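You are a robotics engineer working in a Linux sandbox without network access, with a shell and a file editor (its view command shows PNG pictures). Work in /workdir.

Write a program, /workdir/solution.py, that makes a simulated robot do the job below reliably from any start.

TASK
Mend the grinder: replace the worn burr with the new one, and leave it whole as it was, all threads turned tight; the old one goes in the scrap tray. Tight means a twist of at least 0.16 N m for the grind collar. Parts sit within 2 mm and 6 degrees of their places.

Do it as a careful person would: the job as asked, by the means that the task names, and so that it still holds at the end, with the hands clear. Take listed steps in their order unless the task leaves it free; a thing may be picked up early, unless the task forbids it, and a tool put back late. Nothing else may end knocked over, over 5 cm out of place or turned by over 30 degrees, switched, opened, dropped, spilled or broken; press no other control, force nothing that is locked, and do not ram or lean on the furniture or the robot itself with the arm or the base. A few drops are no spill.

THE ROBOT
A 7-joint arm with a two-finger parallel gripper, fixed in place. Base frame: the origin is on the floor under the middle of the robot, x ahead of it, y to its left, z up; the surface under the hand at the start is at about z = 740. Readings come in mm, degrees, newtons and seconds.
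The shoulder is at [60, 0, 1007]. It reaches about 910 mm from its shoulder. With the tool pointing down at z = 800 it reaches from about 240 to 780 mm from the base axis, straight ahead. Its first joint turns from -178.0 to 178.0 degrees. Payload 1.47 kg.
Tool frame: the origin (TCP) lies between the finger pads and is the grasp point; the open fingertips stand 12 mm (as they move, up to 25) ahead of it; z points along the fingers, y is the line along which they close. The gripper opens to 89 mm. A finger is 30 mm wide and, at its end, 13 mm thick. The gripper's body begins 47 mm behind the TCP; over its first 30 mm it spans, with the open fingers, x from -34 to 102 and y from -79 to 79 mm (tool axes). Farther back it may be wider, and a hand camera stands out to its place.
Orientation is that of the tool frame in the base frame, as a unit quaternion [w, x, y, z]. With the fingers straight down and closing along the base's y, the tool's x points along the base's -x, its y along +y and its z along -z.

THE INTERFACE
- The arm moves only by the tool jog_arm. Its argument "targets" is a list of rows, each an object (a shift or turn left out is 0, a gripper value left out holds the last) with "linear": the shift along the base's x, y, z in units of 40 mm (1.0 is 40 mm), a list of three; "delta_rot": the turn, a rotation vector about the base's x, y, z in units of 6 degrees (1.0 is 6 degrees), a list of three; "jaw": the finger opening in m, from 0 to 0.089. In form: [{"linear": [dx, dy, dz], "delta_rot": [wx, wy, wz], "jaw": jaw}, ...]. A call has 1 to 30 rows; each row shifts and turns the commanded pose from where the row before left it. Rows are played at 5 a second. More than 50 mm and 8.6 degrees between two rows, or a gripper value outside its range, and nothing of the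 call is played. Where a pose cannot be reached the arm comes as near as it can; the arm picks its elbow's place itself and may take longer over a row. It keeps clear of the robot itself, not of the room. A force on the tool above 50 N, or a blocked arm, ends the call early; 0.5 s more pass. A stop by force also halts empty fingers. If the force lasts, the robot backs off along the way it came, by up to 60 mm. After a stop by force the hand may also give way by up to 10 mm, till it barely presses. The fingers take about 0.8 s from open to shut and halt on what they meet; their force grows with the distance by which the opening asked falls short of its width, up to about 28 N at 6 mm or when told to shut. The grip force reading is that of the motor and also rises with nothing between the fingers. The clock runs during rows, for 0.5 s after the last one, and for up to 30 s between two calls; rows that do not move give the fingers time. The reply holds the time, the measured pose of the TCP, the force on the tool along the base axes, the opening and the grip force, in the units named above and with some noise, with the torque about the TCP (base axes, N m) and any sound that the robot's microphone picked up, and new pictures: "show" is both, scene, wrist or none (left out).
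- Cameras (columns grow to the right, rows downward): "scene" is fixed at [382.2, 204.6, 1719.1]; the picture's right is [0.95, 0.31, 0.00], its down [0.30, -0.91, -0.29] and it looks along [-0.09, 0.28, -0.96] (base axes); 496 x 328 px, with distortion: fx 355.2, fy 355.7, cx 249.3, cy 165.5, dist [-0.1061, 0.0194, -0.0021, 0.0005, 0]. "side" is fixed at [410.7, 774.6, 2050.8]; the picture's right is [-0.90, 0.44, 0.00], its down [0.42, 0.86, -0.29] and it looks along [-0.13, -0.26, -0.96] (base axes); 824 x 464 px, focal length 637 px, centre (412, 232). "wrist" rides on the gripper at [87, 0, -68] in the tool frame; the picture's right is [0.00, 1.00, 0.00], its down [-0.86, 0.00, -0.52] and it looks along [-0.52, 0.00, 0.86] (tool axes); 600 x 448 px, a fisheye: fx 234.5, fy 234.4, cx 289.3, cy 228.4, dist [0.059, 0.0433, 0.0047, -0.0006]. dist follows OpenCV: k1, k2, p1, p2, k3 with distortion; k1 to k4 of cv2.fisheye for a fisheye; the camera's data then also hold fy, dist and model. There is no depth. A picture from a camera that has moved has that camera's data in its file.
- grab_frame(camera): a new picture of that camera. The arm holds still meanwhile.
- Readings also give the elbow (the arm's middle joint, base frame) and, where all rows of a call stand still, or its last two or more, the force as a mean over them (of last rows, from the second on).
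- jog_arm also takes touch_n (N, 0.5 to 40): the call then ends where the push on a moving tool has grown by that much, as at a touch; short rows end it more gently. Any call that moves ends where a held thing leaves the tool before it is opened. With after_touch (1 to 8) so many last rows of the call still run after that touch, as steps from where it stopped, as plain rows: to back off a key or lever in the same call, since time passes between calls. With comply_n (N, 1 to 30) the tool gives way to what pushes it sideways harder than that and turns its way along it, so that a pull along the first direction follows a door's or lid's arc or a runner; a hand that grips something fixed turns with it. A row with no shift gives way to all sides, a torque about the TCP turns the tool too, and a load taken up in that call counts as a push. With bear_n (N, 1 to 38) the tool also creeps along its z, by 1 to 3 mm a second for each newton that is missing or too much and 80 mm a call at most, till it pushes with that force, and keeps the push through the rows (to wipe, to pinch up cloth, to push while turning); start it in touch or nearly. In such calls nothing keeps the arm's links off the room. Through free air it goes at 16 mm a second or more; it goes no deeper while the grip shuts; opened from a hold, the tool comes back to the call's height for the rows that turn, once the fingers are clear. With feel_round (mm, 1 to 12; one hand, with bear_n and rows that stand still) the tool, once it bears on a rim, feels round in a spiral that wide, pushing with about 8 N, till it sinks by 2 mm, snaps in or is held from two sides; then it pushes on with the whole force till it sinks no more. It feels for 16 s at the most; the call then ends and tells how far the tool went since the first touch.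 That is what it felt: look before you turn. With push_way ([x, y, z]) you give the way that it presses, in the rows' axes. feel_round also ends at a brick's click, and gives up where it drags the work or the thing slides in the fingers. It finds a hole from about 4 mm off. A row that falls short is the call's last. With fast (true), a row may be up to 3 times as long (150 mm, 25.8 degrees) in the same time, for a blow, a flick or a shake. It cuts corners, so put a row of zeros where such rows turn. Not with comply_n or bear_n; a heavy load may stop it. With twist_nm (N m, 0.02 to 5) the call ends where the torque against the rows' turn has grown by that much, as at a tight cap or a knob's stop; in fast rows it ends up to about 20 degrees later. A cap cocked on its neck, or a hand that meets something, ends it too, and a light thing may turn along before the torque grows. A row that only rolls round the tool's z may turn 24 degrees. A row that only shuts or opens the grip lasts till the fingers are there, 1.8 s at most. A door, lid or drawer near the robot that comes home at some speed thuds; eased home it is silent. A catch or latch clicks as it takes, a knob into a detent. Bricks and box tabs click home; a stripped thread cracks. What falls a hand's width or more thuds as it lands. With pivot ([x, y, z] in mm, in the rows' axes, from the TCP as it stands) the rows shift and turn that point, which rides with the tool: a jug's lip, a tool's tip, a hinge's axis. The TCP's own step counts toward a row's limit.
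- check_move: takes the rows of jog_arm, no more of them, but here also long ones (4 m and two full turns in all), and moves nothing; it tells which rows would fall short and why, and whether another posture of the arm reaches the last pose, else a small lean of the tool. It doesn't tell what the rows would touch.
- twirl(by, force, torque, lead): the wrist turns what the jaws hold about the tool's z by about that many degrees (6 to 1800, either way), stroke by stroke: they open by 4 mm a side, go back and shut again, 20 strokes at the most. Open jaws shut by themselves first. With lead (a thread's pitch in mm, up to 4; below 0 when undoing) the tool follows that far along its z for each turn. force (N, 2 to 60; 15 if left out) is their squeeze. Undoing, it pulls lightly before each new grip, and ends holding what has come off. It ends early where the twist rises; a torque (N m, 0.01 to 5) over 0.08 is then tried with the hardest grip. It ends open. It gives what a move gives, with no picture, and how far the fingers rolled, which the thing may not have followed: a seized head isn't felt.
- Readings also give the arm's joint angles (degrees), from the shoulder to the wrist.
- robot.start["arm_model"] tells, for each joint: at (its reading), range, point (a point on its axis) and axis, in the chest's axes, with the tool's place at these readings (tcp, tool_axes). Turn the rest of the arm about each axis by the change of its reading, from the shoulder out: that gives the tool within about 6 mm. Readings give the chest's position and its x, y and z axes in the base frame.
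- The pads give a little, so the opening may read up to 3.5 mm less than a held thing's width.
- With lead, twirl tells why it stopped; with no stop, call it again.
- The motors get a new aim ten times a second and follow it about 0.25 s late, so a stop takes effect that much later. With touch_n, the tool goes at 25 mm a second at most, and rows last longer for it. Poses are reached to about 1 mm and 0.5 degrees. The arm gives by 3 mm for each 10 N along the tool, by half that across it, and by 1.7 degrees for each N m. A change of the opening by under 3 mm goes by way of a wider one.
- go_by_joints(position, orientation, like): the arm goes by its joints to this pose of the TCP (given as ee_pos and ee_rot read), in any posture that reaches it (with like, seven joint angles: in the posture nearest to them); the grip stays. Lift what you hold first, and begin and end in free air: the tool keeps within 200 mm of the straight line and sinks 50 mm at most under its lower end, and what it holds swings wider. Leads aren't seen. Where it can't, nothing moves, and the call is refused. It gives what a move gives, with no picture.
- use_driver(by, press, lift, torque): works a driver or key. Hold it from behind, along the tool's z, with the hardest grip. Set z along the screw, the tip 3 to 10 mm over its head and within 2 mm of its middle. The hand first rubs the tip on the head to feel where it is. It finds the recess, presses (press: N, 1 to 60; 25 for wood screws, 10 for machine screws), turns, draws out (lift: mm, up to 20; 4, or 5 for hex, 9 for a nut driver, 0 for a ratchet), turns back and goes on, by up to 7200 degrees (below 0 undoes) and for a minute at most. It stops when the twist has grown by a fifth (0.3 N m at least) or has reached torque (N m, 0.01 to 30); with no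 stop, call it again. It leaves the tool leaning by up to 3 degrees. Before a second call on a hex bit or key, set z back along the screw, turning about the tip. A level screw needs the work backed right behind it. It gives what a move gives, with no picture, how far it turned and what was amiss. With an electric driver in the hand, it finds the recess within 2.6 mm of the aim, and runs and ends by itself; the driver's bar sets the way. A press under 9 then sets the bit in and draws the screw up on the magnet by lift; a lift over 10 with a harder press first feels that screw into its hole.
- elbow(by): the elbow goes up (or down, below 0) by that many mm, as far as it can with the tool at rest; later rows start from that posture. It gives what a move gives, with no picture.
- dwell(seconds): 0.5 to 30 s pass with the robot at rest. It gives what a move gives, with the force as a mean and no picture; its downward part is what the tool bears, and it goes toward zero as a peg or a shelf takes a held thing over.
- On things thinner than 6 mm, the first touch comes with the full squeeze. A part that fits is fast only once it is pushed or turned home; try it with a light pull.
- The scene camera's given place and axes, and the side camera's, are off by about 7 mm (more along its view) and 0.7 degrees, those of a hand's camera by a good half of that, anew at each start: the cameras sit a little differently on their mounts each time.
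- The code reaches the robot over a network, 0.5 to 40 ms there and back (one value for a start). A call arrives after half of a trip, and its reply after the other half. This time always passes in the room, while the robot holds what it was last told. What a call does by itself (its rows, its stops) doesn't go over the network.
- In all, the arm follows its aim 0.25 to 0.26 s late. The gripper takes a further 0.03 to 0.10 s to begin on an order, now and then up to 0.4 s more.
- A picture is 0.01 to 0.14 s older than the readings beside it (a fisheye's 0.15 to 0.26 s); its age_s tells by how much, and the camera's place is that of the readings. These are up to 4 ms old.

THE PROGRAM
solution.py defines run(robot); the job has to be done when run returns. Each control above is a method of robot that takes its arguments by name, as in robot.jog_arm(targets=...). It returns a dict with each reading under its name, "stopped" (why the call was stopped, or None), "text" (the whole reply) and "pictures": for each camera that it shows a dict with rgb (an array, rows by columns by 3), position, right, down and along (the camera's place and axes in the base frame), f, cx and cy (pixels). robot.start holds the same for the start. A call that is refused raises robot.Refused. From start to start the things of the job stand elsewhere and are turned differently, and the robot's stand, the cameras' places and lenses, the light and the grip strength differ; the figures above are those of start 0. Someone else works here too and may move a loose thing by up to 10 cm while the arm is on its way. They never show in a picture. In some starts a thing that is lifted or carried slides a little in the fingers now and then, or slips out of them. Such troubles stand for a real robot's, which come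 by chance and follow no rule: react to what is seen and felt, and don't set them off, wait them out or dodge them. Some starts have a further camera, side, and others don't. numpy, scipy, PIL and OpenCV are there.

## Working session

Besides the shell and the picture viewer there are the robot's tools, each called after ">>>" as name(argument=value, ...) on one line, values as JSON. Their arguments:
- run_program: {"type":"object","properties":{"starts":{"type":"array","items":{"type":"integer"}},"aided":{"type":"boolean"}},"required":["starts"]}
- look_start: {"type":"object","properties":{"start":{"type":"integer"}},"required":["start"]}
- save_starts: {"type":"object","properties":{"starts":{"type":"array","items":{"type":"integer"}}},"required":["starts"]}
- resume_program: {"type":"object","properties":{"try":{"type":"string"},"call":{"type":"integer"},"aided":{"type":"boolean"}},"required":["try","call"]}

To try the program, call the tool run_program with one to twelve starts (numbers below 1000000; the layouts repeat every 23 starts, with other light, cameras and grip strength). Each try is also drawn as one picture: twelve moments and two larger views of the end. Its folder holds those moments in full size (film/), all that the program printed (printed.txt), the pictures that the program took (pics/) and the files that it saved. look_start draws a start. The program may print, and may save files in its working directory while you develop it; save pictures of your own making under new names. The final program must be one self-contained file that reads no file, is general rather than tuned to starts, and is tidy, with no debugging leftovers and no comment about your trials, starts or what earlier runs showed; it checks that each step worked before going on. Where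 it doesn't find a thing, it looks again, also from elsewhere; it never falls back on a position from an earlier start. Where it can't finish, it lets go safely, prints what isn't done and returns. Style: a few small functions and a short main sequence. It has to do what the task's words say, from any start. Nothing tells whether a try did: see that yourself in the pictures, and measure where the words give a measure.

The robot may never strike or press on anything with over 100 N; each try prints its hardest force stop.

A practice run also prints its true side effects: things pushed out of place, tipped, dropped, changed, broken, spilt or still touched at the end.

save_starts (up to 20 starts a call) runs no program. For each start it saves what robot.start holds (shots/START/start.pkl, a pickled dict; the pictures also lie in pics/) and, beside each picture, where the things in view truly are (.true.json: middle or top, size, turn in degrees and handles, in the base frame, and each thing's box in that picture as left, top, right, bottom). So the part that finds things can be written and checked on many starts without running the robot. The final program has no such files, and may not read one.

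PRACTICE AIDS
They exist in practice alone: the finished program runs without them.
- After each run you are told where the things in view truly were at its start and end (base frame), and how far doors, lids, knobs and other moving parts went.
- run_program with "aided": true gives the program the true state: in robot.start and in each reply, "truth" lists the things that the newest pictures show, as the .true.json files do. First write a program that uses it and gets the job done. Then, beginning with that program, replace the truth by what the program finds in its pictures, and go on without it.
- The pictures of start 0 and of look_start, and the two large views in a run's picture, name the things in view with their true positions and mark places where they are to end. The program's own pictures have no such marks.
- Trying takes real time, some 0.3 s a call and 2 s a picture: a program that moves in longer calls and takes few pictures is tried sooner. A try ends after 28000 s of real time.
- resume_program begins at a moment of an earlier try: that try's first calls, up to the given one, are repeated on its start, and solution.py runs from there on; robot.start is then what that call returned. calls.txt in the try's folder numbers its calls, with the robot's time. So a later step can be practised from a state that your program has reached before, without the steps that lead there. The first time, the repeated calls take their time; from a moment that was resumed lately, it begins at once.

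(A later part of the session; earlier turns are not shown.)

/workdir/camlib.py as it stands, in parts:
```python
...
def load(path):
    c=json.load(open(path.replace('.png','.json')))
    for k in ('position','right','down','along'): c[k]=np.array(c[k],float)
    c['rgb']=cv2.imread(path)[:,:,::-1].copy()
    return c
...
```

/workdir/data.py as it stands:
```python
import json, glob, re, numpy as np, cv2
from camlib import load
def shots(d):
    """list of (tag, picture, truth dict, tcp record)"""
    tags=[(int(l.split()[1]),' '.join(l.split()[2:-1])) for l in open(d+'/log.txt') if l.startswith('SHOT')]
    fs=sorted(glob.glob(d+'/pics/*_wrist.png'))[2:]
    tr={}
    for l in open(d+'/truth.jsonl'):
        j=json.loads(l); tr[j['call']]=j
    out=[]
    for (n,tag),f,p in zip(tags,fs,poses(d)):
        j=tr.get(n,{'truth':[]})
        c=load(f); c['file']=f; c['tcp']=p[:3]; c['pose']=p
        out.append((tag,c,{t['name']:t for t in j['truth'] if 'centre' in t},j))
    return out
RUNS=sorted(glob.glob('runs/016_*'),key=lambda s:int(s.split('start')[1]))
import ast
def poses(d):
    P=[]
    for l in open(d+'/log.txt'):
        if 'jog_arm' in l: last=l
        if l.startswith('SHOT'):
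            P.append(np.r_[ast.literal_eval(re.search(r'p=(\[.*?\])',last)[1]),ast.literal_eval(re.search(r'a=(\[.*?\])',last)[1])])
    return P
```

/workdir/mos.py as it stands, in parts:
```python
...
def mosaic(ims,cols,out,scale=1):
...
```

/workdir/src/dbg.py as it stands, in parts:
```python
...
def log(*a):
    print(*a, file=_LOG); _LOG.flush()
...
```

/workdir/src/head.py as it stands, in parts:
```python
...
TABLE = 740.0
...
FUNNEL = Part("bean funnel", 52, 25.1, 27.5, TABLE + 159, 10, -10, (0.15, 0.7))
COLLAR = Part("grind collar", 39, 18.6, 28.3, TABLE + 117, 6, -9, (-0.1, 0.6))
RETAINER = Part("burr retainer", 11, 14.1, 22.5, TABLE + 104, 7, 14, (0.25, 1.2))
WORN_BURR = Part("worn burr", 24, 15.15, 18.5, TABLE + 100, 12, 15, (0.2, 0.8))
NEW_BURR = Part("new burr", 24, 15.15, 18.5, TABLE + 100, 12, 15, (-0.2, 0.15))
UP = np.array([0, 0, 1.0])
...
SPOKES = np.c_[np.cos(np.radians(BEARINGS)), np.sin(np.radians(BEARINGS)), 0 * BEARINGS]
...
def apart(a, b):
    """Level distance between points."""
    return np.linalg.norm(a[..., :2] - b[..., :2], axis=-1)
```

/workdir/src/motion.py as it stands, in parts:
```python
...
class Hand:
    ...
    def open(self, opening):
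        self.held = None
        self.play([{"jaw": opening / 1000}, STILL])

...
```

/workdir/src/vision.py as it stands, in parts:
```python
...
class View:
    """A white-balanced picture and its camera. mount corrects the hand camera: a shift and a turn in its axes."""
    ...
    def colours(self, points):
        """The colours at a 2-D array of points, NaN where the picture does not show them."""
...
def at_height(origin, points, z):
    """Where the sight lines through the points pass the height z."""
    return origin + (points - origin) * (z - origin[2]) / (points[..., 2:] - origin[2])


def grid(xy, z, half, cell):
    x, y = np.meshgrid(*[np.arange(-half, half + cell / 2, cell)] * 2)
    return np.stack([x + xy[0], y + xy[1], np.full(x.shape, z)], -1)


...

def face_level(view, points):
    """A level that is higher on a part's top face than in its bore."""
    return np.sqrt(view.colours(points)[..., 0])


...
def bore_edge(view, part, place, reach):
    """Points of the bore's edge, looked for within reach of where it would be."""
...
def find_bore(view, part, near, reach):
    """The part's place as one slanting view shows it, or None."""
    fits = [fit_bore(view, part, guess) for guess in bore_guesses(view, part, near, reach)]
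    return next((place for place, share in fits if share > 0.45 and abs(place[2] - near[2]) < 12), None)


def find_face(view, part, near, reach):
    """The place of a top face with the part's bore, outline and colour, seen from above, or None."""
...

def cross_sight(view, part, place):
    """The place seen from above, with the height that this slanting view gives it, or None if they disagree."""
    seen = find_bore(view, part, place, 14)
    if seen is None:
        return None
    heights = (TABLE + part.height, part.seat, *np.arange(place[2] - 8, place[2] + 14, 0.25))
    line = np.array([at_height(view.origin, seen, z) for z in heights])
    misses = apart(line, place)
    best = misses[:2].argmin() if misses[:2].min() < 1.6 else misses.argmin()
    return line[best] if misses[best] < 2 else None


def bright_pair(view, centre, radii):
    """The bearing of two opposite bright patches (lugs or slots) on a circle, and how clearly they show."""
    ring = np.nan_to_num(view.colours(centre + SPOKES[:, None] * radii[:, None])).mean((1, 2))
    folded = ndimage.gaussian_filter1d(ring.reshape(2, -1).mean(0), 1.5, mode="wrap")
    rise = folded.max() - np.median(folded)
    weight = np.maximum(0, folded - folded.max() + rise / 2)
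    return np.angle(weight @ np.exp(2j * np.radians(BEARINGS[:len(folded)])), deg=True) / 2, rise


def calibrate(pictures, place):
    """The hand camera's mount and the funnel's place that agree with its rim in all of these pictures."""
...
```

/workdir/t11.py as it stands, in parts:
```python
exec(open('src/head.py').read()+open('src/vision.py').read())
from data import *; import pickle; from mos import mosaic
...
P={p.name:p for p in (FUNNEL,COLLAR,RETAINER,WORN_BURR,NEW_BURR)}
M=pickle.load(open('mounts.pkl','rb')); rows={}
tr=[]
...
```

```bash
cd /workdir; grep -E "^(==|!!|>> (take|put|scrap|tighten)|cpu)" runs/017_start0/log.txt | cut -c1-190; grep -n -i "force" runs/017_start0/log.txt | cut -c1-220 | head -20
```

```text
== axis [220.2 529.9 899. ] [ 0.2 -0.1  0. ] [-0.4  0.8  5.5  0.1 -0.1 -0.4]
== found new burr [370.8 432.9 764. ] err (array([-0.2, -0.1,  0. ]), 'yaw', -114.0, 'tilt', 0, 'call', 47) facing 66.1 pose [-110.7    0. ]
>> take_off bean funnel 
== found bean funnel [220.2 530.2 899. ] err (array([0.2, 0.2, 0. ]), 'yaw', 0.0, 'tilt', 0, 'call', 58) facing 0.0 pose [-106.8    0. ]
== found bean funnel [159.5 409.3 792. ] err (array([-0.5,  0.3,  0. ]), 'yaw', -67.0, 'tilt', 0, 'call', 86) facing -66.7 pose [31.3  0. ]
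>> take_off grind collar 
== found grind collar [220.3 530.2 857. ] err (array([0.3, 0.2, 0. ]), 'yaw', 0.0, 'tilt', 0, 'call', 97) facing 0.0 pose [-246.8    0. ]
!! TROUBLE in lift grind collar : the grind collar is stuck
!! TROUBLE in park  : the hand's way is blocked or out of reach
>> take_off grind collar 
== found grind collar [219.8 530.7 857. ] err (array([-0.2,  0.7, -1. ]), 'yaw', -91.0, 'tilt', 0, 'call', 126) facing 268.0 pose [-246.8    0. ]
!! TROUBLE in lift grind collar : the grind collar is stuck
!! TROUBLE in park  : the grind collar slipped out of the fingers
>> take_off grind collar 
== found grind collar [220.5 529.6 859.8] err (array([ 0.5, -0.4,  0.8]), 'yaw', -136.0, 'tilt', 0, 'call', 215) facing 519.6 pose [-246.8    0. ]
== found grind collar [ 84.5 530.6 779. ] err (array([-0.5, -0.4,  0. ]), 'yaw', -1.0, 'tilt', 0, 'call', 257) facing 1013.6 pose [-32.7   0. ]
>> take_off burr retainer 
== found burr retainer [220.3 530.  844. ] err (array([0.3, 0. , 0. ]), 'yaw', 0.0, 'tilt', 0, 'call', 268) facing 0.0 pose [-106.8    0. ]
== found burr retainer [ 55.7 440.6 751. ] err (array([-0.3, -0.4,  0. ]), 'yaw', -52.0, 'tilt', 0, 'call', 297) facing -52.3 pose [-74.5   0. ]
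>> scrap_worn_burr  
== tray [374.6 560.4 768. ] False
== found worn burr [219.8 529.8 840. ] err (array([-0.2, -0.2,  0. ]), 'yaw', 0.0, 'tilt', 0, 'call', 312) facing 0.0 pose [-106.8    0. ]
== tray [374.9 560.2 768. ] False
== tray [375.1 560.5 768. ] True
== slots 0.008291684667912847
>> put_on new burr 
== found new burr [370.8 432.7 764. ] err (array([-0.2, -0.3,  0. ]), 'yaw', -114.0, 'tilt', 0, 'call', 349) facing 66.1 pose [-110.7    0. ]
== found new burr [221.  530.4 840. ] err (array([0. , 0.4, 0. ]), 'yaw', -179.0, 'tilt', 0, 'call', 376) facing -38.3 pose [-106.9    0. ]
>> put_on burr retainer 
== found burr retainer [ 55.6 440.5 751. ] err (array([-0.4, -0.5,  0. ]), 'yaw', -52.0, 'tilt', 0, 'call', 387) facing -52.3 pose [-74.5   0. ]
== found burr retainer [220.2 529.8 844. ] err (array([ 0.2, -0.2,  0. ]), 'yaw', 0.0, 'tilt', 0, 'call', 409) facing -0.2 pose [-106.8    0. ]
>> put_on grind collar 
== found grind collar [ 84.5 530.6 779. ] err (array([-0.5, -0.4,  0. ]), 'yaw', -1.0, 'tilt', 0, 'call', 420) facing 1013.6 pose [-32.7   0. ]
>> tighten  
== found grind collar [220.1 529.9 859.5] err (array([ 0.1, -0.1, -2.5]), 'yaw', 65.0, 'tilt', 0, 'call', 446) facing 1079.7 pose [33.2  0. ]
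== found grind collar [220.3 529.9 854.8] err (array([ 0.3, -0.1, -2.2]), 'yaw', 70.0, 'tilt', 0, 'call', 486) facing 4.7 pose [-106.8    0. ]
!! TROUBLE in put_on grind collar : the grind collar does not sit right
>> put_on grind collar 
== found grind collar [220.4 529.8 857. ] err (array([ 0.4, -0.2,  0. ]), 'yaw', 70.0, 'tilt', 0, 'call', 498) facing 4.7 pose [-246.8    0. ]
!! TROUBLE in lift grind collar : the grind collar is stuck
!! TROUBLE in park  : the hand's way is blocked or out of reach
>> put_on grind collar 
== found grind collar [219.7 530.7 857. ] err (array([-0.3,  0.7, -1. ]), 'yaw', -16.0, 'tilt', 0, 'call', 530) facing 264.6 pose [-246.8    0. ]
!! TROUBLE in lift grind collar : the grind collar is stuck
!! TROUBLE in park  : the hand's way is blocked or out of reach
>> put_on grind collar 
== found grind collar [220.2 530.  859. ] err (array([ 0.2, -0. ,  0. ]), 'yaw', -116.0, 'tilt', 0, 'call', 560) facing 529.6 pose [-246.8    0. ]
!! TROUBLE in lift grind collar : the grind collar is stuck
!! TROUBLE in park  : the grind collar slipped out of the fingers
>> put_on grind collar 
== found grind collar [219.9 531.1 857. ] err (array([-0.1,  1.1, -4. ]), 'yaw', -133.0, 'tilt', 0, 'call', 644) facing 779.2 pose [-246.8    0. ]
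>> tighten  
== found grind collar [220.2 530.1 859.2] err (array([ 0.2,  0.1, -2.8]), 'yaw', 156.0, 'tilt', 0, 'call', 668) facing 1069.0 pose [33.2  0. ]
== found grind collar [220.5 529.7 857. ] err (array([ 0.5, -0.3,  0. ]), 'yaw', 161.0, 'tilt', 0, 'call', 709) facing -6.8 pose [-106.8    0. ]
>> put_on bean funnel 
== found bean funnel [159.2 409.4 792. ] err (array([-0.8,  0.4,  0. ]), 'yaw', -67.0, 'tilt', 0, 'call', 721) facing -66.7 pose [31.3  0. ]
== found bean funnel [219.9 530.7 899. ] err (array([-0.1, -0.3,  0. ]), 'yaw', 5.0, 'tilt', 0, 'call', 751) facing -354.7 pose [-106.8    0. ]
cpu 18.7
115:#72 jog_arm n=7 {'touch_n': 3} t=81.3 p=[159.1, 409.4, 782.0] a=[-173.6, 0.0, 0.0] j7=67.4 F=[0.2, -0.6, 0.8] T=[0.01, 0.03, 0.01] w=55.7 stopped in row 6: the force on the tool changed by as much a
167:#105 jog_arm n=6 {'touch_n': 15} t=126.3 p=[221.2, 530.5, 849.7] a=[32.9, -0.2, -0.1] j7=-137.3 F=[3.1, 1.8, -0.4] T=[-0.05, -0.05, -0.07] w=57.1 stopped in row 3: the force on the tool changed by as much a
175:#108 jog_arm n=2  t=127.3 p=[218.3, 528.8, 854.6] a=[33.2, 0.4, -0.5] j7=-137.3 F=[0.7, 4.3, -0.3] T=[-0.05, -0.02, 0.0] w=57.1 stopped in row 2: the force on the tool passed its limit at 
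177:#109 jog_arm n=16  t=128.4 p=[213.4, 527.1, 855.5] a=[21.0, -0.8, 0.1] j7=-124.6 F=[-0.4, -0.1, 1.1] T=[-0.09, -0.01, 0.02] w=57.1 stopped in row 3: the force on the tool passed its limit at 
235:#133 jog_arm n=6 {'touch_n': 15} t=160.9 p=[221.2, 530.5, 849.1] a=[33.4, -0.3, -0.1] j7=-127.1 F=[2.4, 0.7, -0.5] T=[-0.01, -0.03, 0.04] w=57.4 stopped in row 3: the force on the tool changed by as much a
244:#136 jog_arm n=2  t=161.9 p=[219.7, 529.4, 852.0] a=[33.4, -0.1, -0.0] j7=-127.2 F=[1.8, 4.6, -2.4] T=[0.0, 0.02, 0.03] w=56.9 stopped in row 2: the force on the tool passed its limit at 
487:#243 jog_arm n=7 {'touch_n': 3} t=281.6 p=[84.6, 530.2, 769.9] a=[-32.6, 0.1, 0.2] j7=-28.9 F=[1.0, -1.8, 0.8] T=[-0.03, 0.03, 0.04] w=58.2 stopped in row 6: the force on the tool changed by as much a
581:#283 jog_arm n=7 {'touch_n': 3} t=324.7 p=[55.7, 440.5, 765.0] a=[-159.2, 0.1, 0.0] j7=43.8 F=[-0.8, 0.5, 0.6] T=[0.0, 0.02, 0.01] w=45.8 stopped in row 6: the force on the tool changed by as much a
685:#327 jog_arm n=7 {'touch_n': 3} t=366.8 p=[373.8, 559.3, 783.3] a=[-119.3, -0.1, -0.1] j7=21.6 F=[-0.6, -0.4, 0.4] T=[0.0, 0.02, -0.02] w=37.4 stopped in row 6: the force on the tool changed by as much a
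769:#363 jog_arm n=8 {'touch_n': 4} t=402.6 p=[220.6, 530.4, 854.8] a=[-176.8, -0.1, -0.2] j7=88.3 F=[0.2, -0.7, 0.2] T=[0.04, -0.03, -0.01] w=37.6 stopped in row 8: the force on the tool changed by as much a
847:#396 jog_arm n=6 {'touch_n': 4} t=437.7 p=[220.0, 529.7, 858.1] a=[-22.3, -0.1, 0.1] j7=-58.4 F=[0.9, 0.2, 0.5] T=[-0.01, 0.02, 0.01] w=45.3 stopped in row 6: the force on the tool changed by as much a
933:#433 jog_arm n=6 {'touch_n': 4} t=477.4 p=[219.9, 529.6, 853.1] a=[33.1, -0.4, 0.0] j7=-108.3 F=[-0.3, 0.2, 0.1] T=[0.02, 0.03, 0.0] w=58.1 stopped in row 6: the force on the tool changed by as much a
1104:#509 jog_arm n=6 {'touch_n': 15} t=610.2 p=[220.8, 530.2, 849.7] a=[33.5, -0.1, -0.1] j7=-108.3 F=[-0.6, 1.2, 0.2] T=[-0.02, -0.03, 0.04] w=57.5 stopped in row 3: the force on the tool changed by as much a
1113:#512 jog_arm n=2  t=611.2 p=[219.8, 529.6, 853.6] a=[33.6, 0.2, -0.2] j7=-108.8 F=[-0.2, 3.4, -3.0] T=[0.22, 0.14, -0.04] w=57.0 stopped in row 2: the force on the tool passed its limit at 
1115:#513 jog_arm n=16  t=612.5 p=[198.0, 524.0, 858.8] a=[13.6, 0.2, 0.5] j7=-88.3 F=[-7.8, -0.9, -0.5] T=[0.02, 0.06, 0.08] w=54.9 stopped in row 4: the force on the tool passed its limit at 
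1177:#539 jog_arm n=6 {'touch_n': 15} t=647.2 p=[220.4, 530.0, 849.5] a=[33.2, -0.1, 0.1] j7=-104.3 F=[-0.4, -0.5, -0.6] T=[-0.02, -0.05, 0.05] w=57.5 stopped in row 3: the force on the tool changed by as much a
1186:#542 jog_arm n=2  t=648.2 p=[218.5, 529.0, 857.1] a=[33.4, 0.4, -0.2] j7=-104.8 F=[-1.3, 3.8, 1.2] T=[-0.48, -0.24, -0.01] w=56.8 stopped in row 2: the force on the tool passed its limit at 
1188:#543 jog_arm n=16  t=649.3 p=[212.5, 527.2, 858.2] a=[18.2, -0.4, 0.8] j7=-89.4 F=[-0.6, 1.5, 0.4] T=[-0.23, -0.1, 0.06] w=56.8 stopped in row 4: the force on the tool passed its limit at 
1244:#566 jog_arm n=6 {'touch_n': 15} t=681.1 p=[220.0, 529.8, 852.7] a=[33.4, -0.1, -0.1] j7=-103.5 F=[-0.3, 1.6, -0.4] T=[-0.09, -0.09, -0.03] w=57.5 stopped in row 3: the force on the tool changed by as much a
1253:#569 jog_arm n=2  t=682.2 p=[218.7, 528.8, 867.7] a=[33.5, 0.4, 0.2] j7=-104.5 F=[-1.1, 1.1, -1.2] T=[-0.08, -0.05, 0.03] w=56.5 stopped in row 2: the force on the tool passed its limit at 
```

View /workdir/runs/017_start0/film.png

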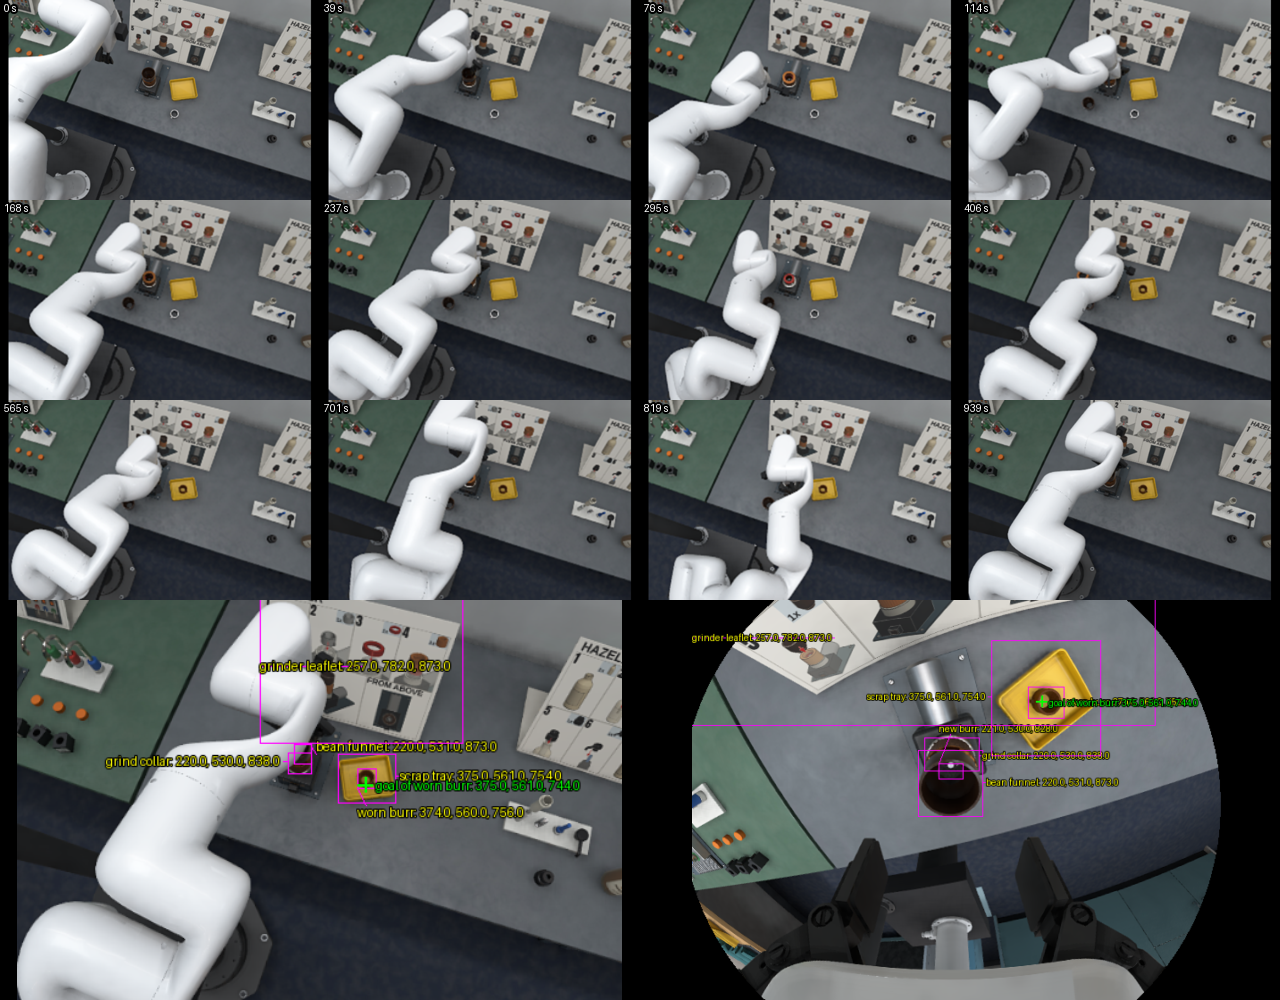

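```bash
cd /workdir; sed -n '152,168p' runs/017_start0/log.txt | cut -c1-200; echo; awk '/^#447 /,/^#478 /' runs/017_start0/log.txt | grep jog | cut -c1-200 | sed 's/jog_arm //; s/stopped in row/stop/' | tail -22
```

```text
#95 jog_arm n=1 {'touch_n': 6} t=111.1 p=[219.8, 530.5, 892.5] a=[113.3, -0.0, 0.2] j7=126.9 F=[1.5, -0.4, 1.2] T=[0.0, 0.0, -0.03] w=77.1 
#96 jog_arm n=2  t=112.0 p=[219.7, 531.2, 892.5] a=[113.3, -0.1, 0.1] j7=126.9 F=[-0.04, 0.17, -0.06] T=[-0.04, 0.0, -0.03] w=77.1 
#97 grab_frame n=0 {'camera': 'wrist'}
      | taken
   .. cross_sight grind collar [220.2 529.8 857. ] -> [220.3 530.2 857. ]
== found grind collar [220.3 530.2 857. ] err (array([0.3, 0.2, 0. ]), 'yaw', 0.0, 'tilt', 0, 'call', 97) facing 0.0 pose [-246.8    0. ]
>> lift grind collar 
#98 jog_arm n=9 {'touch_n': 6} t=114.5 p=[219.9, 529.7, 849.6] a=[113.3, -0.0, 0.2] j7=124.3 F=[-0.3, -0.2, -0.6] T=[0.0, -0.03, -0.05] w=77.1 
#99 jog_arm n=1  t=115.2 p=[219.5, 530.8, 848.3] a=[113.3, -0.0, 0.2] j7=124.3 F=[-0.4, 1.1, -0.7] T=[0.02, -0.01, 0.01] w=77.1 
#100 jog_arm n=1  t=115.9 p=[219.9, 529.7, 848.0] a=[113.3, -0.0, 0.2] j7=124.3 F=[0.6, 0.3, 0.0] T=[0.0, -0.01, 0.03] w=77.1 
#101 jog_arm n=1  t=116.6 p=[220.7, 530.1, 848.2] a=[113.3, -0.1, 0.1] j7=124.2 F=[0.5, 0.1, -0.9] T=[0.01, 0.0, 0.02] w=77.1 
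#102 jog_arm n=3  t=118.1 p=[219.8, 531.1, 848.4] a=[113.3, -0.1, 0.2] j7=124.2 F=[-0.2, 1.4, -0.07] T=[-0.04, -0.02, -0.04] w=57.1 
>> unscrew  
#103 jog_arm n=26 {'twist_nm': 0.9} t=123.8 p=[221.3, 530.5, 849.5] a=[33.1, -0.1, 0.2] j7=-137.8 F=[0.02, -0.59, 3.37] T=[0.15, 0.18, -0.02] w=57.1 
#104 jog_arm n=4  t=125.1 p=[221.3, 530.5, 849.5] a=[33.0, -0.1, 0.2] j7=-137.7 F=[1.48, 2.09, -1.27] T=[0.27, 0.05, 0.02] w=57.1 
#105 jog_arm n=6 {'touch_n': 15} t=126.3 p=[221.2, 530.5, 849.7] a=[32.9, -0.2, -0.1] j7=-137.3 F=[3.1, 1.8, -0.4] T=[-0.05, -0.05, -0.07] w=57.1 stopped in row 3: the force on the tool changed by as 
!! TROUBLE in lift grind collar : the grind collar is stuck

#456 n=3  t=517.1 p=[220.5, 529.9, 850.4] a=[33.2, -0.1, -0.0] j7=-108.3 F=[0.29, -0.1, 0.17] T=[-0.02, 0.0, 0.02] w=57.9 
#457 n=25 {'twist_nm': 0.15} t=522.6 p=[220.3, 529.6, 849.9] a=[-102.0, -0.2, -0.1] j7=14.9 F=[-1.39, -3.76, 1.71] T=[0.08, 0.01, 0.04] w=57.9 
#458 n=25 {'twist_nm': 0.15} t=528.1 p=[220.2, 530.2, 849.4] a=[123.1, -0.2, -0.1] j7=139.1 F=[-0.41, -0.24, -0.01] T=[0.01, 0.02, -0.02] w=57.9 
#459 n=2  t=529.3 p=[220.2, 530.2, 849.4] a=[123.1, -0.2, -0.1] j7=139.1 F=[-0.3, -0.18, 0.11] T=[-0.01, -0.02, 0.01] w=68.0 
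#460 n=13  t=532.4 p=[220.5, 530.5, 850.0] a=[33.2, -0.3, 0.2] j7=-108.5 F=[-1.6, -0.1, 0.2] T=[0.0, 0.02, 0.0] w=68.0 
#461 n=1  t=533.1 p=[220.5, 530.2, 849.7] a=[33.0, -0.3, 0.0] j7=-108.2 F=[-0.4, -0.1, 0.0] T=[-0.02, -0.04, 0.01] w=68.0 
#462 n=3  t=534.6 p=[220.6, 530.1, 849.9] a=[33.0, -0.3, -0.1] j7=-108.2 F=[0.26, -0.15, -0.01] T=[-0.02, 0.01, 0.0] w=58.2 
#463 n=25 {'twist_nm': 0.15} t=540.1 p=[220.1, 529.4, 849.3] a=[-101.9, -0.2, -0.1] j7=14.4 F=[-1.94, -1.81, 0.31] T=[0.01, 0.02, 0.04] w=58.2 
#464 n=25 {'twist_nm': 0.15} t=546.4 p=[220.0, 530.3, 848.7] a=[123.0, -0.2, -0.1] j7=138.6 F=[-0.29, 0.7, 0.23] T=[0.02, 0.01, -0.03] w=58.2 
#465 n=2  t=548.2 p=[220.0, 530.4, 849.1] a=[123.0, -0.2, 0.1] j7=138.4 F=[-0.2, 0.04, -0.22] T=[-0.02, 0.01, 0.0] w=67.8 
#466 n=13  t=551.4 p=[220.3, 530.0, 848.8] a=[33.2, -0.1, 0.2] j7=-108.4 F=[0.0, -0.2, -0.8] T=[0.01, -0.04, 0.03] w=67.8 
#467 n=1  t=552.1 p=[220.7, 530.2, 849.0] a=[33.0, -0.1, 0.2] j7=-108.3 F=[0.4, 0.0, 0.4] T=[0.01, 0.02, 0.02] w=67.8 
#468 n=1  t=552.9 p=[219.8, 529.8, 849.0] a=[32.9, 0.0, 0.3] j7=-108.2 F=[0.0, -0.1, 1.0] T=[0.03, 0.02, 0.01] w=67.8 
#469 n=3  t=554.4 p=[220.0, 529.6, 849.3] a=[33.2, -0.0, 0.1] j7=-108.4 F=[0.0, 0.02, 0.12] T=[0.02, 0.02, 0.03] w=57.8 
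#470 n=25 {'twist_nm': 0.15} t=559.9 p=[220.2, 530.1, 848.7] a=[-102.1, 0.0, 0.2] j7=15.2 F=[2.46, 1.19, -0.15] T=[-0.03, 0.03, 0.01] w=57.8 
#471 n=25 {'twist_nm': 0.15} t=564.8 p=[220.5, 529.5, 848.1] a=[135.6, -0.0, 0.3] j7=127.3 F=[0.3, -1.1, -0.7] T=[-0.05, 0.02, -0.19] w=57.8 stop 22: the torque grew by the amount as
#472 n=3 {'twist_nm': 0.3} t=566.3 p=[220.5, 529.5, 848.1] a=[134.0, -0.0, 0.3] j7=128.8 F=[-0.02, -0.7, 0.05] T=[0.01, 0.0, 0.23] w=57.8 
#473 n=3 {'twist_nm': 0.3} t=567.4 p=[220.5, 529.5, 848.1] a=[131.5, -0.0, 0.3] j7=131.1 F=[0.08, -0.09, -0.28] T=[0.0, 0.01, 0.22] w=57.8 
#474 n=3 {'twist_nm': 0.3} t=568.6 p=[220.4, 529.5, 848.1] a=[128.9, -0.0, 0.3] j7=133.5 F=[-0.15, -0.32, 0.36] T=[-0.02, 0.02, 0.27] w=57.8 
#475 n=2  t=569.7 p=[220.5, 529.5, 848.1] a=[128.4, -0.0, 0.3] j7=134.0 F=[0.36, -0.1, 0.04] T=[0.0, 0.01, 0.01] w=75.9 
#477 n=2  t=570.6 p=[219.3, 528.7, 910.6] a=[128.4, -0.0, 0.3] j7=131.9 F=[0.7, 0.3, 0.2] T=[-0.02, 0.0, -0.01] w=75.9 
#478 n=16  t=574.4 p=[195.1, 447.2, 911.8] a=[-106.6, 0.0, 0.2] j7=2.6 F=[0.4, 0.0, -0.6] T=[0.02, 0.01, -0.09] w=75.9 
```

```bash
cd /workdir; cat > rp.py <<'E'
"""replay helpers: frames(d) -> {call: picture}, with truth and the mount"""
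import json, glob, re, ast, numpy as np
from camlib import load
def frames(d):
    out={}; calls=[]; last=None; mount=np.zeros(6); axis=None
    for l in open(d+'/log.txt'):
        if l.startswith('#') and 'jog_arm' in l: last=l
        if l.startswith('#') and 'grab_frame' in l and 'wrist' in l:
            calls.append((int(l.split()[0][1:]),np.r_[ast.literal_eval(re.search(r'p=(\[.*?\])',last)[1]),ast.literal_eval(re.search(r'a=(\[.*?\])',last)[1])]))
        if l.startswith('== mount'): v=np.array(ast.literal_eval(l[9:])); mount,axis=v[:6],v[6:]
    fs=sorted(glob.glob(d+'/pics/*_wrist.png'),key=lambda f:int(f.split('/')[-1].split('_')[0]))[1:]
    tr={}
    try:
        for l in open(d+'/truth.jsonl'):
            j=json.loads(l); tr[j['call']]={t['name']:t for t in j['truth'] if 'centre' in t}
    except FileNotFoundError: pass
    class Lazy(dict):
        def __getitem__(s,n):
            f,p=dict.__getitem__(s,n); c=load(f); c['file']=f; c['tcp']=p[:3]; c['pose']=p; c['truth']=tr.get(n,{}); return c
    return Lazy({n:(f,p) for (n,p),f in zip(calls,fs)}),mount,axis
def top(t): return np.array([*t['centre'][:2],t['foot_top_z'][1]],float)
E
cat > t12.py <<'E'
exec(open('src/head.py').read()+open('src/vision.py').read())
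from rp import *; from mos import mosaic
np.set_printoptions(suppress=True,linewidth=200,precision=2)
F,m,ax=frames('runs/017_start0'); k=list(F); print(len(k))
m,c=calibrate([F[n] for n in k[:8]],np.array([220,530,899.])); ims=[]
for n in (97,446,486,498,668,709):
    for nn in (k[k.index(n)-1],n):
        c=F[nn]; v=View(c,m); p=top(c['truth']['grind collar']); q=find_bore(v,COLLAR,p,10)
        print(nn,p,q-p,at_height(v.origin,q,p[2])-p,v.origin-p)
        im=np.nan_to_num(v.colours(grid(p,p[2],35,.35))).clip(0,255).astype(np.uint8)[...,::-1].copy()
        for e in bore_edge(v,COLLAR,q,1.0): e=at_height(v.origin,e,p[2]); cv2.circle(im,tuple(np.int32((e-p)[:2]/.35+100)),1,(0,255,0),-1)
        cv2.circle(im,(100,100),int(18.6/.35),(255,0,0),1); ims.append(im)
mosaic(ims,6,'v/a.png')
E
python3 t12.py; python3 -c "
import pickle; s=pickle.load(open('shots/0/start.pkl','rb')); print([j['range'] for j in s['arm_model']['joints']] if 'joints' in s['arm_model'] else s['arm_model'])" | cut -c1-600
```

```text
104
91 [220. 530. 857.] [ 0.23 -0.17  0.67] [ 0.25 -0.16  0.  ] [ -2.96  -2.44 114.3 ]
97 [220. 530. 857.] [ 0.61 -0.62  1.05] [0.26 0.19 0.  ] [ 32.82 -74.87  98.27]
440 [220. 530. 862.] [ 0.23 -0.19  0.08] [ 0.24 -0.19  0.  ] [ -1.81  -4.14 114.32]
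446 [220. 530. 862.] [-0.52 -0.55  0.55] [-0.12 -0.29  0.  ] [-68.69 -44.14  94.4 ]
480 [220. 530. 857.] [ 0.3  -0.16  0.56] [ 0.31 -0.14  0.  ] [ -1.13  -3.33 117.38]
486 [220. 530. 857.] [-0.98 -4.37 -7.55] [0.77 1.66 0.  ] [23.47 79.88 97.97]
492 [220. 530. 857.] [ 0.19 -0.37  0.61] [ 0.2  -0.35  0.  ] [ -1.2   -4.08 112.19]
498 [220. 530. 857.] [ 0.62 -0.89  0.84] [ 0.35 -0.23  0.  ] [ 32.61 -77.66  98.13]
662 [220. 530. 862.] [ 0.19 -0.07  0.01] [ 0.19 -0.07  0.  ] [ -2.34  -3.35 110.1 ]
668 [220. 530. 862.] [-0.59 -0.61  0.44] [-0.27 -0.38  0.  ] [-68.11 -47.12  92.37]
703 [220. 530. 857.] [ 0.18 -0.25  0.66] [ 0.2  -0.23  0.  ] [ -2.56  -3.78 117.36]
709 [220. 530. 857.] [0.76 0.51 0.97] [ 0.53 -0.26  0.  ] [24.18 77.81 99.35]
{'at': [81.02, 4.84, 0.48, 84.77, -0.04, 90.38, -98.47], 'range': [[-175.0, 175.0], [-116.0, 118.0], [-175.0, 175.0], [-3.0, 181.0], [-175.0, 175.0], [-95.0, 178.0], [-175.0, 175.0]], 'point': [[60.0, 0.0, 0.0], [60.0, 0.0, 0.0], [63.9, 24.4, 292.0], [71.6, 76.2, 287.5], [122.2, 414.4, 367.4], [122.2, 414.4, 367.4], [133.4, 489.5, 270.4]], 'axis': [[0.0, 0.0, 1.0], [-0.9877, 0.1561, 0.0], [0.0132, 0.0834, 0.9964], [-0.989, 0.1478, 0.0007], [0.1478, 0.989, 0.0068], [-0.989, 0.1478, -0.0001], [0.0001, 0.0001, -1.0]], 'slides': [False, False, False, False, False, False, False], 'tcp': [133.5, 489
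```

View /workdir/v/a.png

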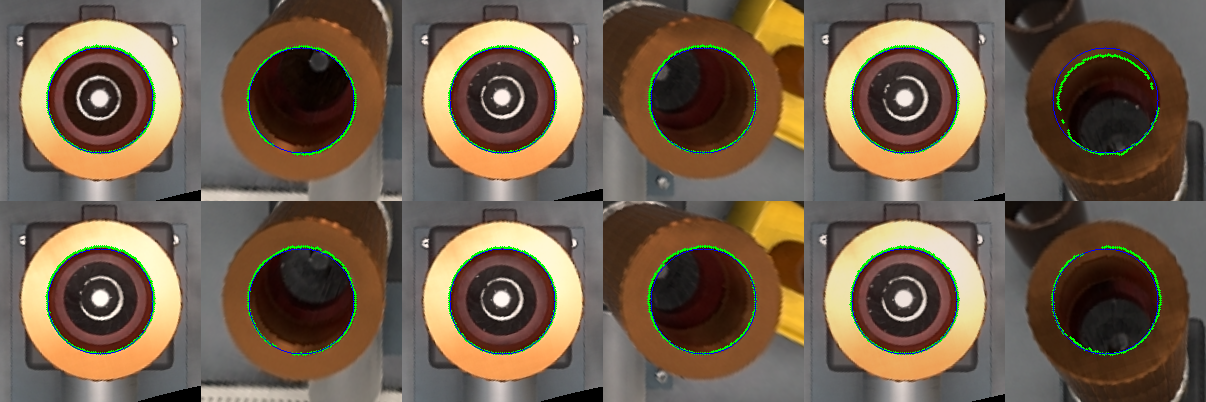

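```bash
cd /workdir; python3 - <<'E'
v=open('/workdir/src/vision.py').read()
a=v.index('def cross_sight'); b=v.index('def bright_pair')
v=v[:a]+'''def cross_sight(view, part, place):
    """The place seen from above, with the height that this slanting view gives it, or None if the part is not there."""
    places = place + UP * np.arange(-10, 16, 0.25)[:, None]
    near_side = SPOKES[SPOKES @ (view.origin - place) > -0.2 * apart(view.origin, place)]
    outside, inside = (face_level(view, part, places[:, None] + near_side * (part.bore + step)) for step in (0.6, -0.6))
    contrast = np.sqrt(np.nan_to_num(outside - inside).clip(0)).mean(1)
    seen = places[contrast.argmax()]
    seen[2] = next((z for z in (TABLE + part.height, part.seat) if abs(z - seen[2]) < 1.8), seen[2])
    return seen if len(bore_edge(view, part, seen, 1.4)) > 0.5 * len(SPOKES) else None


'''+v[b:]
v=v.replace('''def face_level(view, points):
    """A level that is higher on a part's top face than in its bore."""
    return np.sqrt(view.colours(points)[..., 0])''','''def face_level(view, part, points):
    """A level that is higher on the part's top face than in its bore."""
    return np.sqrt(view.colours(points)) @ ((1, -0.8, 0) if part is RETAINER else (1, 0, 0))''').replace('face_level(view, points)','face_level(view, part, points)')
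v=v.replace('cv2.GaussianBlur(face_level(view, part, points), (5, 5), 1)','cv2.GaussianBlur(face_level(view, part, points), (5, 5), 1)')
open('/workdir/src/vision.py','w').write(v)
E
cat > t13.py <<'E'
src=open('src/head.py').read()+open('src/vision.py').read()
exec(src.replace('''    seen[2] = next(''','''    global INFO; INFO=(seen[2],contrast.max(),len(bore_edge(view,part,seen,1.4))/180)
    seen[2] = next('''))
from data import *; import pickle, collections
np.set_printoptions(suppress=True,linewidth=200,precision=2)
P={p.name:p for p in (FUNNEL,COLLAR,RETAINER,WORN_BURR,NEW_BURR)}
st=collections.defaultdict(list); M=pickle.load(open('mounts.pkl','rb'))
for d in RUNS:
    last={}
    for t,c,T,_ in shots(d):
        last.update(T); name=' '.join(t.split()[1:]); kind=t.split()[0]
        if name not in P or kind not in('hover','held','over'): continue
        v=View(c,M[d]); x=last[name]; p=np.array([*x['centre'][:2],x['foot_top_z'][1]],float)
        if kind=='over':
            q=find_face(v,P[name],p+(10,10,0),100); st[name,kind].append([9,9,9] if q is None else at_height(v.origin,q,p[2])-p); continue
        cross_sight(v,P[name],p); st[name,kind].append([INFO[0]-p[2],*INFO[1:]])
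        if kind=='hover':
            for o in((4,0,0),(0,4,0),(8,8,0),(-30,0,0),(0,-60,0)):
                cross_sight(v,P[name],p+o); st[name,'off%d'%max(np.abs(o))].append([INFO[0]-p[2],*INFO[1:]])
for k in sorted(st):
    a=np.array(st[k]); print(k[0][:10].ljust(10),k[1].ljust(8),a.mean(0),a.min(0),a.max(0))
E
python3 t13.py
```

```text
bean funne held     [-0.67  0.82  0.86] [-1.25  0.72  0.78] [0.   1.06 0.91]
bean funne hover    [-0.29  1.46  0.97] [-0.75  1.36  0.8 ] [0.25 1.54 1.  ]
bean funne off30    [7.38 0.3  0.26] [-9.25  0.21  0.18] [15.75  0.45  0.38]
bean funne off4     [2.81 1.06 0.72] [-1.75  0.63  0.62] [7.75 1.43 0.89]
bean funne off60    [-1.35  0.33  0.24] [-7.75  0.19  0.17] [7.25 0.42 0.37]
bean funne off8     [12.54  0.46  0.35] [-10.     0.36   0.28] [15.75  0.71  0.45]
bean funne over     [-0.01 -0.26  0.  ] [-1.09 -1.04  0.  ] [0.45 0.32 0.  ]
burr retai held     [-1.21  1.02  0.82] [-2.    0.81  0.76] [-0.25  1.16  0.94]
burr retai hover    [1.19 1.28 0.72] [0.25 1.22 0.61] [2.25 1.33 0.83]
burr retai off30    [12.9   0.41  0.2 ] [9.5  0.36 0.15] [15.75  0.45  0.27]
burr retai off4     [5.08 0.83 0.39] [-0.25  0.44  0.26] [8.5  1.25 0.59]
burr retai off60    [15.1  0.2  0.1] [12.    0.1   0.01] [15.75  0.41  0.19]
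burr retai off8     [14.31  0.36  0.24] [10.75  0.31  0.17] [15.75  0.53  0.32]
burr retai over     [-0.23 -0.35  0.  ] [-0.85 -0.8   0.  ] [0.88 0.24 0.  ]
grind coll held     [-0.69  1.45  0.95] [-1.25  1.17  0.82] [-0.25  1.79  1.  ]
grind coll hover    [-0.38  1.76  0.92] [-0.75  1.6   0.85] [0.   1.87 1.  ]
grind coll off30    [1.88 0.15 0.13] [-10.     0.09   0.07] [15.75  0.37  0.16]
grind coll off4     [-0.65  0.82  0.52] [-7.    0.57  0.24] [8.75 1.36 0.81]
grind coll off60    [0.83 0.38 0.26] [-7.25  0.22  0.17] [10.5   0.48  0.49]
grind coll off8     [-0.15  0.41  0.31] [-3.5   0.37  0.22] [3.   0.45 0.37]
grind coll over     [ 0.07 -0.39  0.  ] [-0.52 -0.88  0.  ] [1.29 0.22 0.  ]
new burr   held     [-1.74  1.03  0.81] [-4.75  0.62  0.53] [1.   2.16 1.  ]
new burr   hover    [0.12 1.89 0.98] [-1.    1.23  0.95] [2.   2.46 1.  ]
new burr   off30    [4.75 0.33 0.26] [-6.    0.22  0.12] [15.75  0.52  0.58]
new burr   off4     [1.31 0.89 0.51] [-7.5   0.47  0.29] [12.5   2.17  0.88]
new burr   off60    [4.46 0.14 0.08] [-10.     0.07   0.  ] [15.75  0.34  0.42]
new burr   off8     [3.02 0.44 0.44] [-10.     0.33   0.31] [15.75  0.6   0.66]
worn burr  held     [0.54 0.76 0.67] [-4.25  0.67  0.43] [5.5  0.99 0.87]
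worn burr  hover    [-0.04  1.41  0.99] [-1.    1.33  0.97] [0.75 1.57 1.  ]
worn burr  off30    [9.19 0.31 0.27] [-3.5   0.18  0.1 ] [15.75  0.44  0.49]
worn burr  off4     [3.73 0.91 0.67] [-1.25  0.6   0.52] [7.5  1.43 0.79]
worn burr  off60    [5.5  0.25 0.15] [-9.25  0.1   0.07] [15.75  0.36  0.27]
worn burr  off8     [1.73 0.66 0.55] [-5.5   0.55  0.44] [10.5   0.79  0.66]
worn burr  over     [-0.44 -0.12  0.  ] [-1.3  -0.62  0.  ] [0.43 0.33 0.  ]
```

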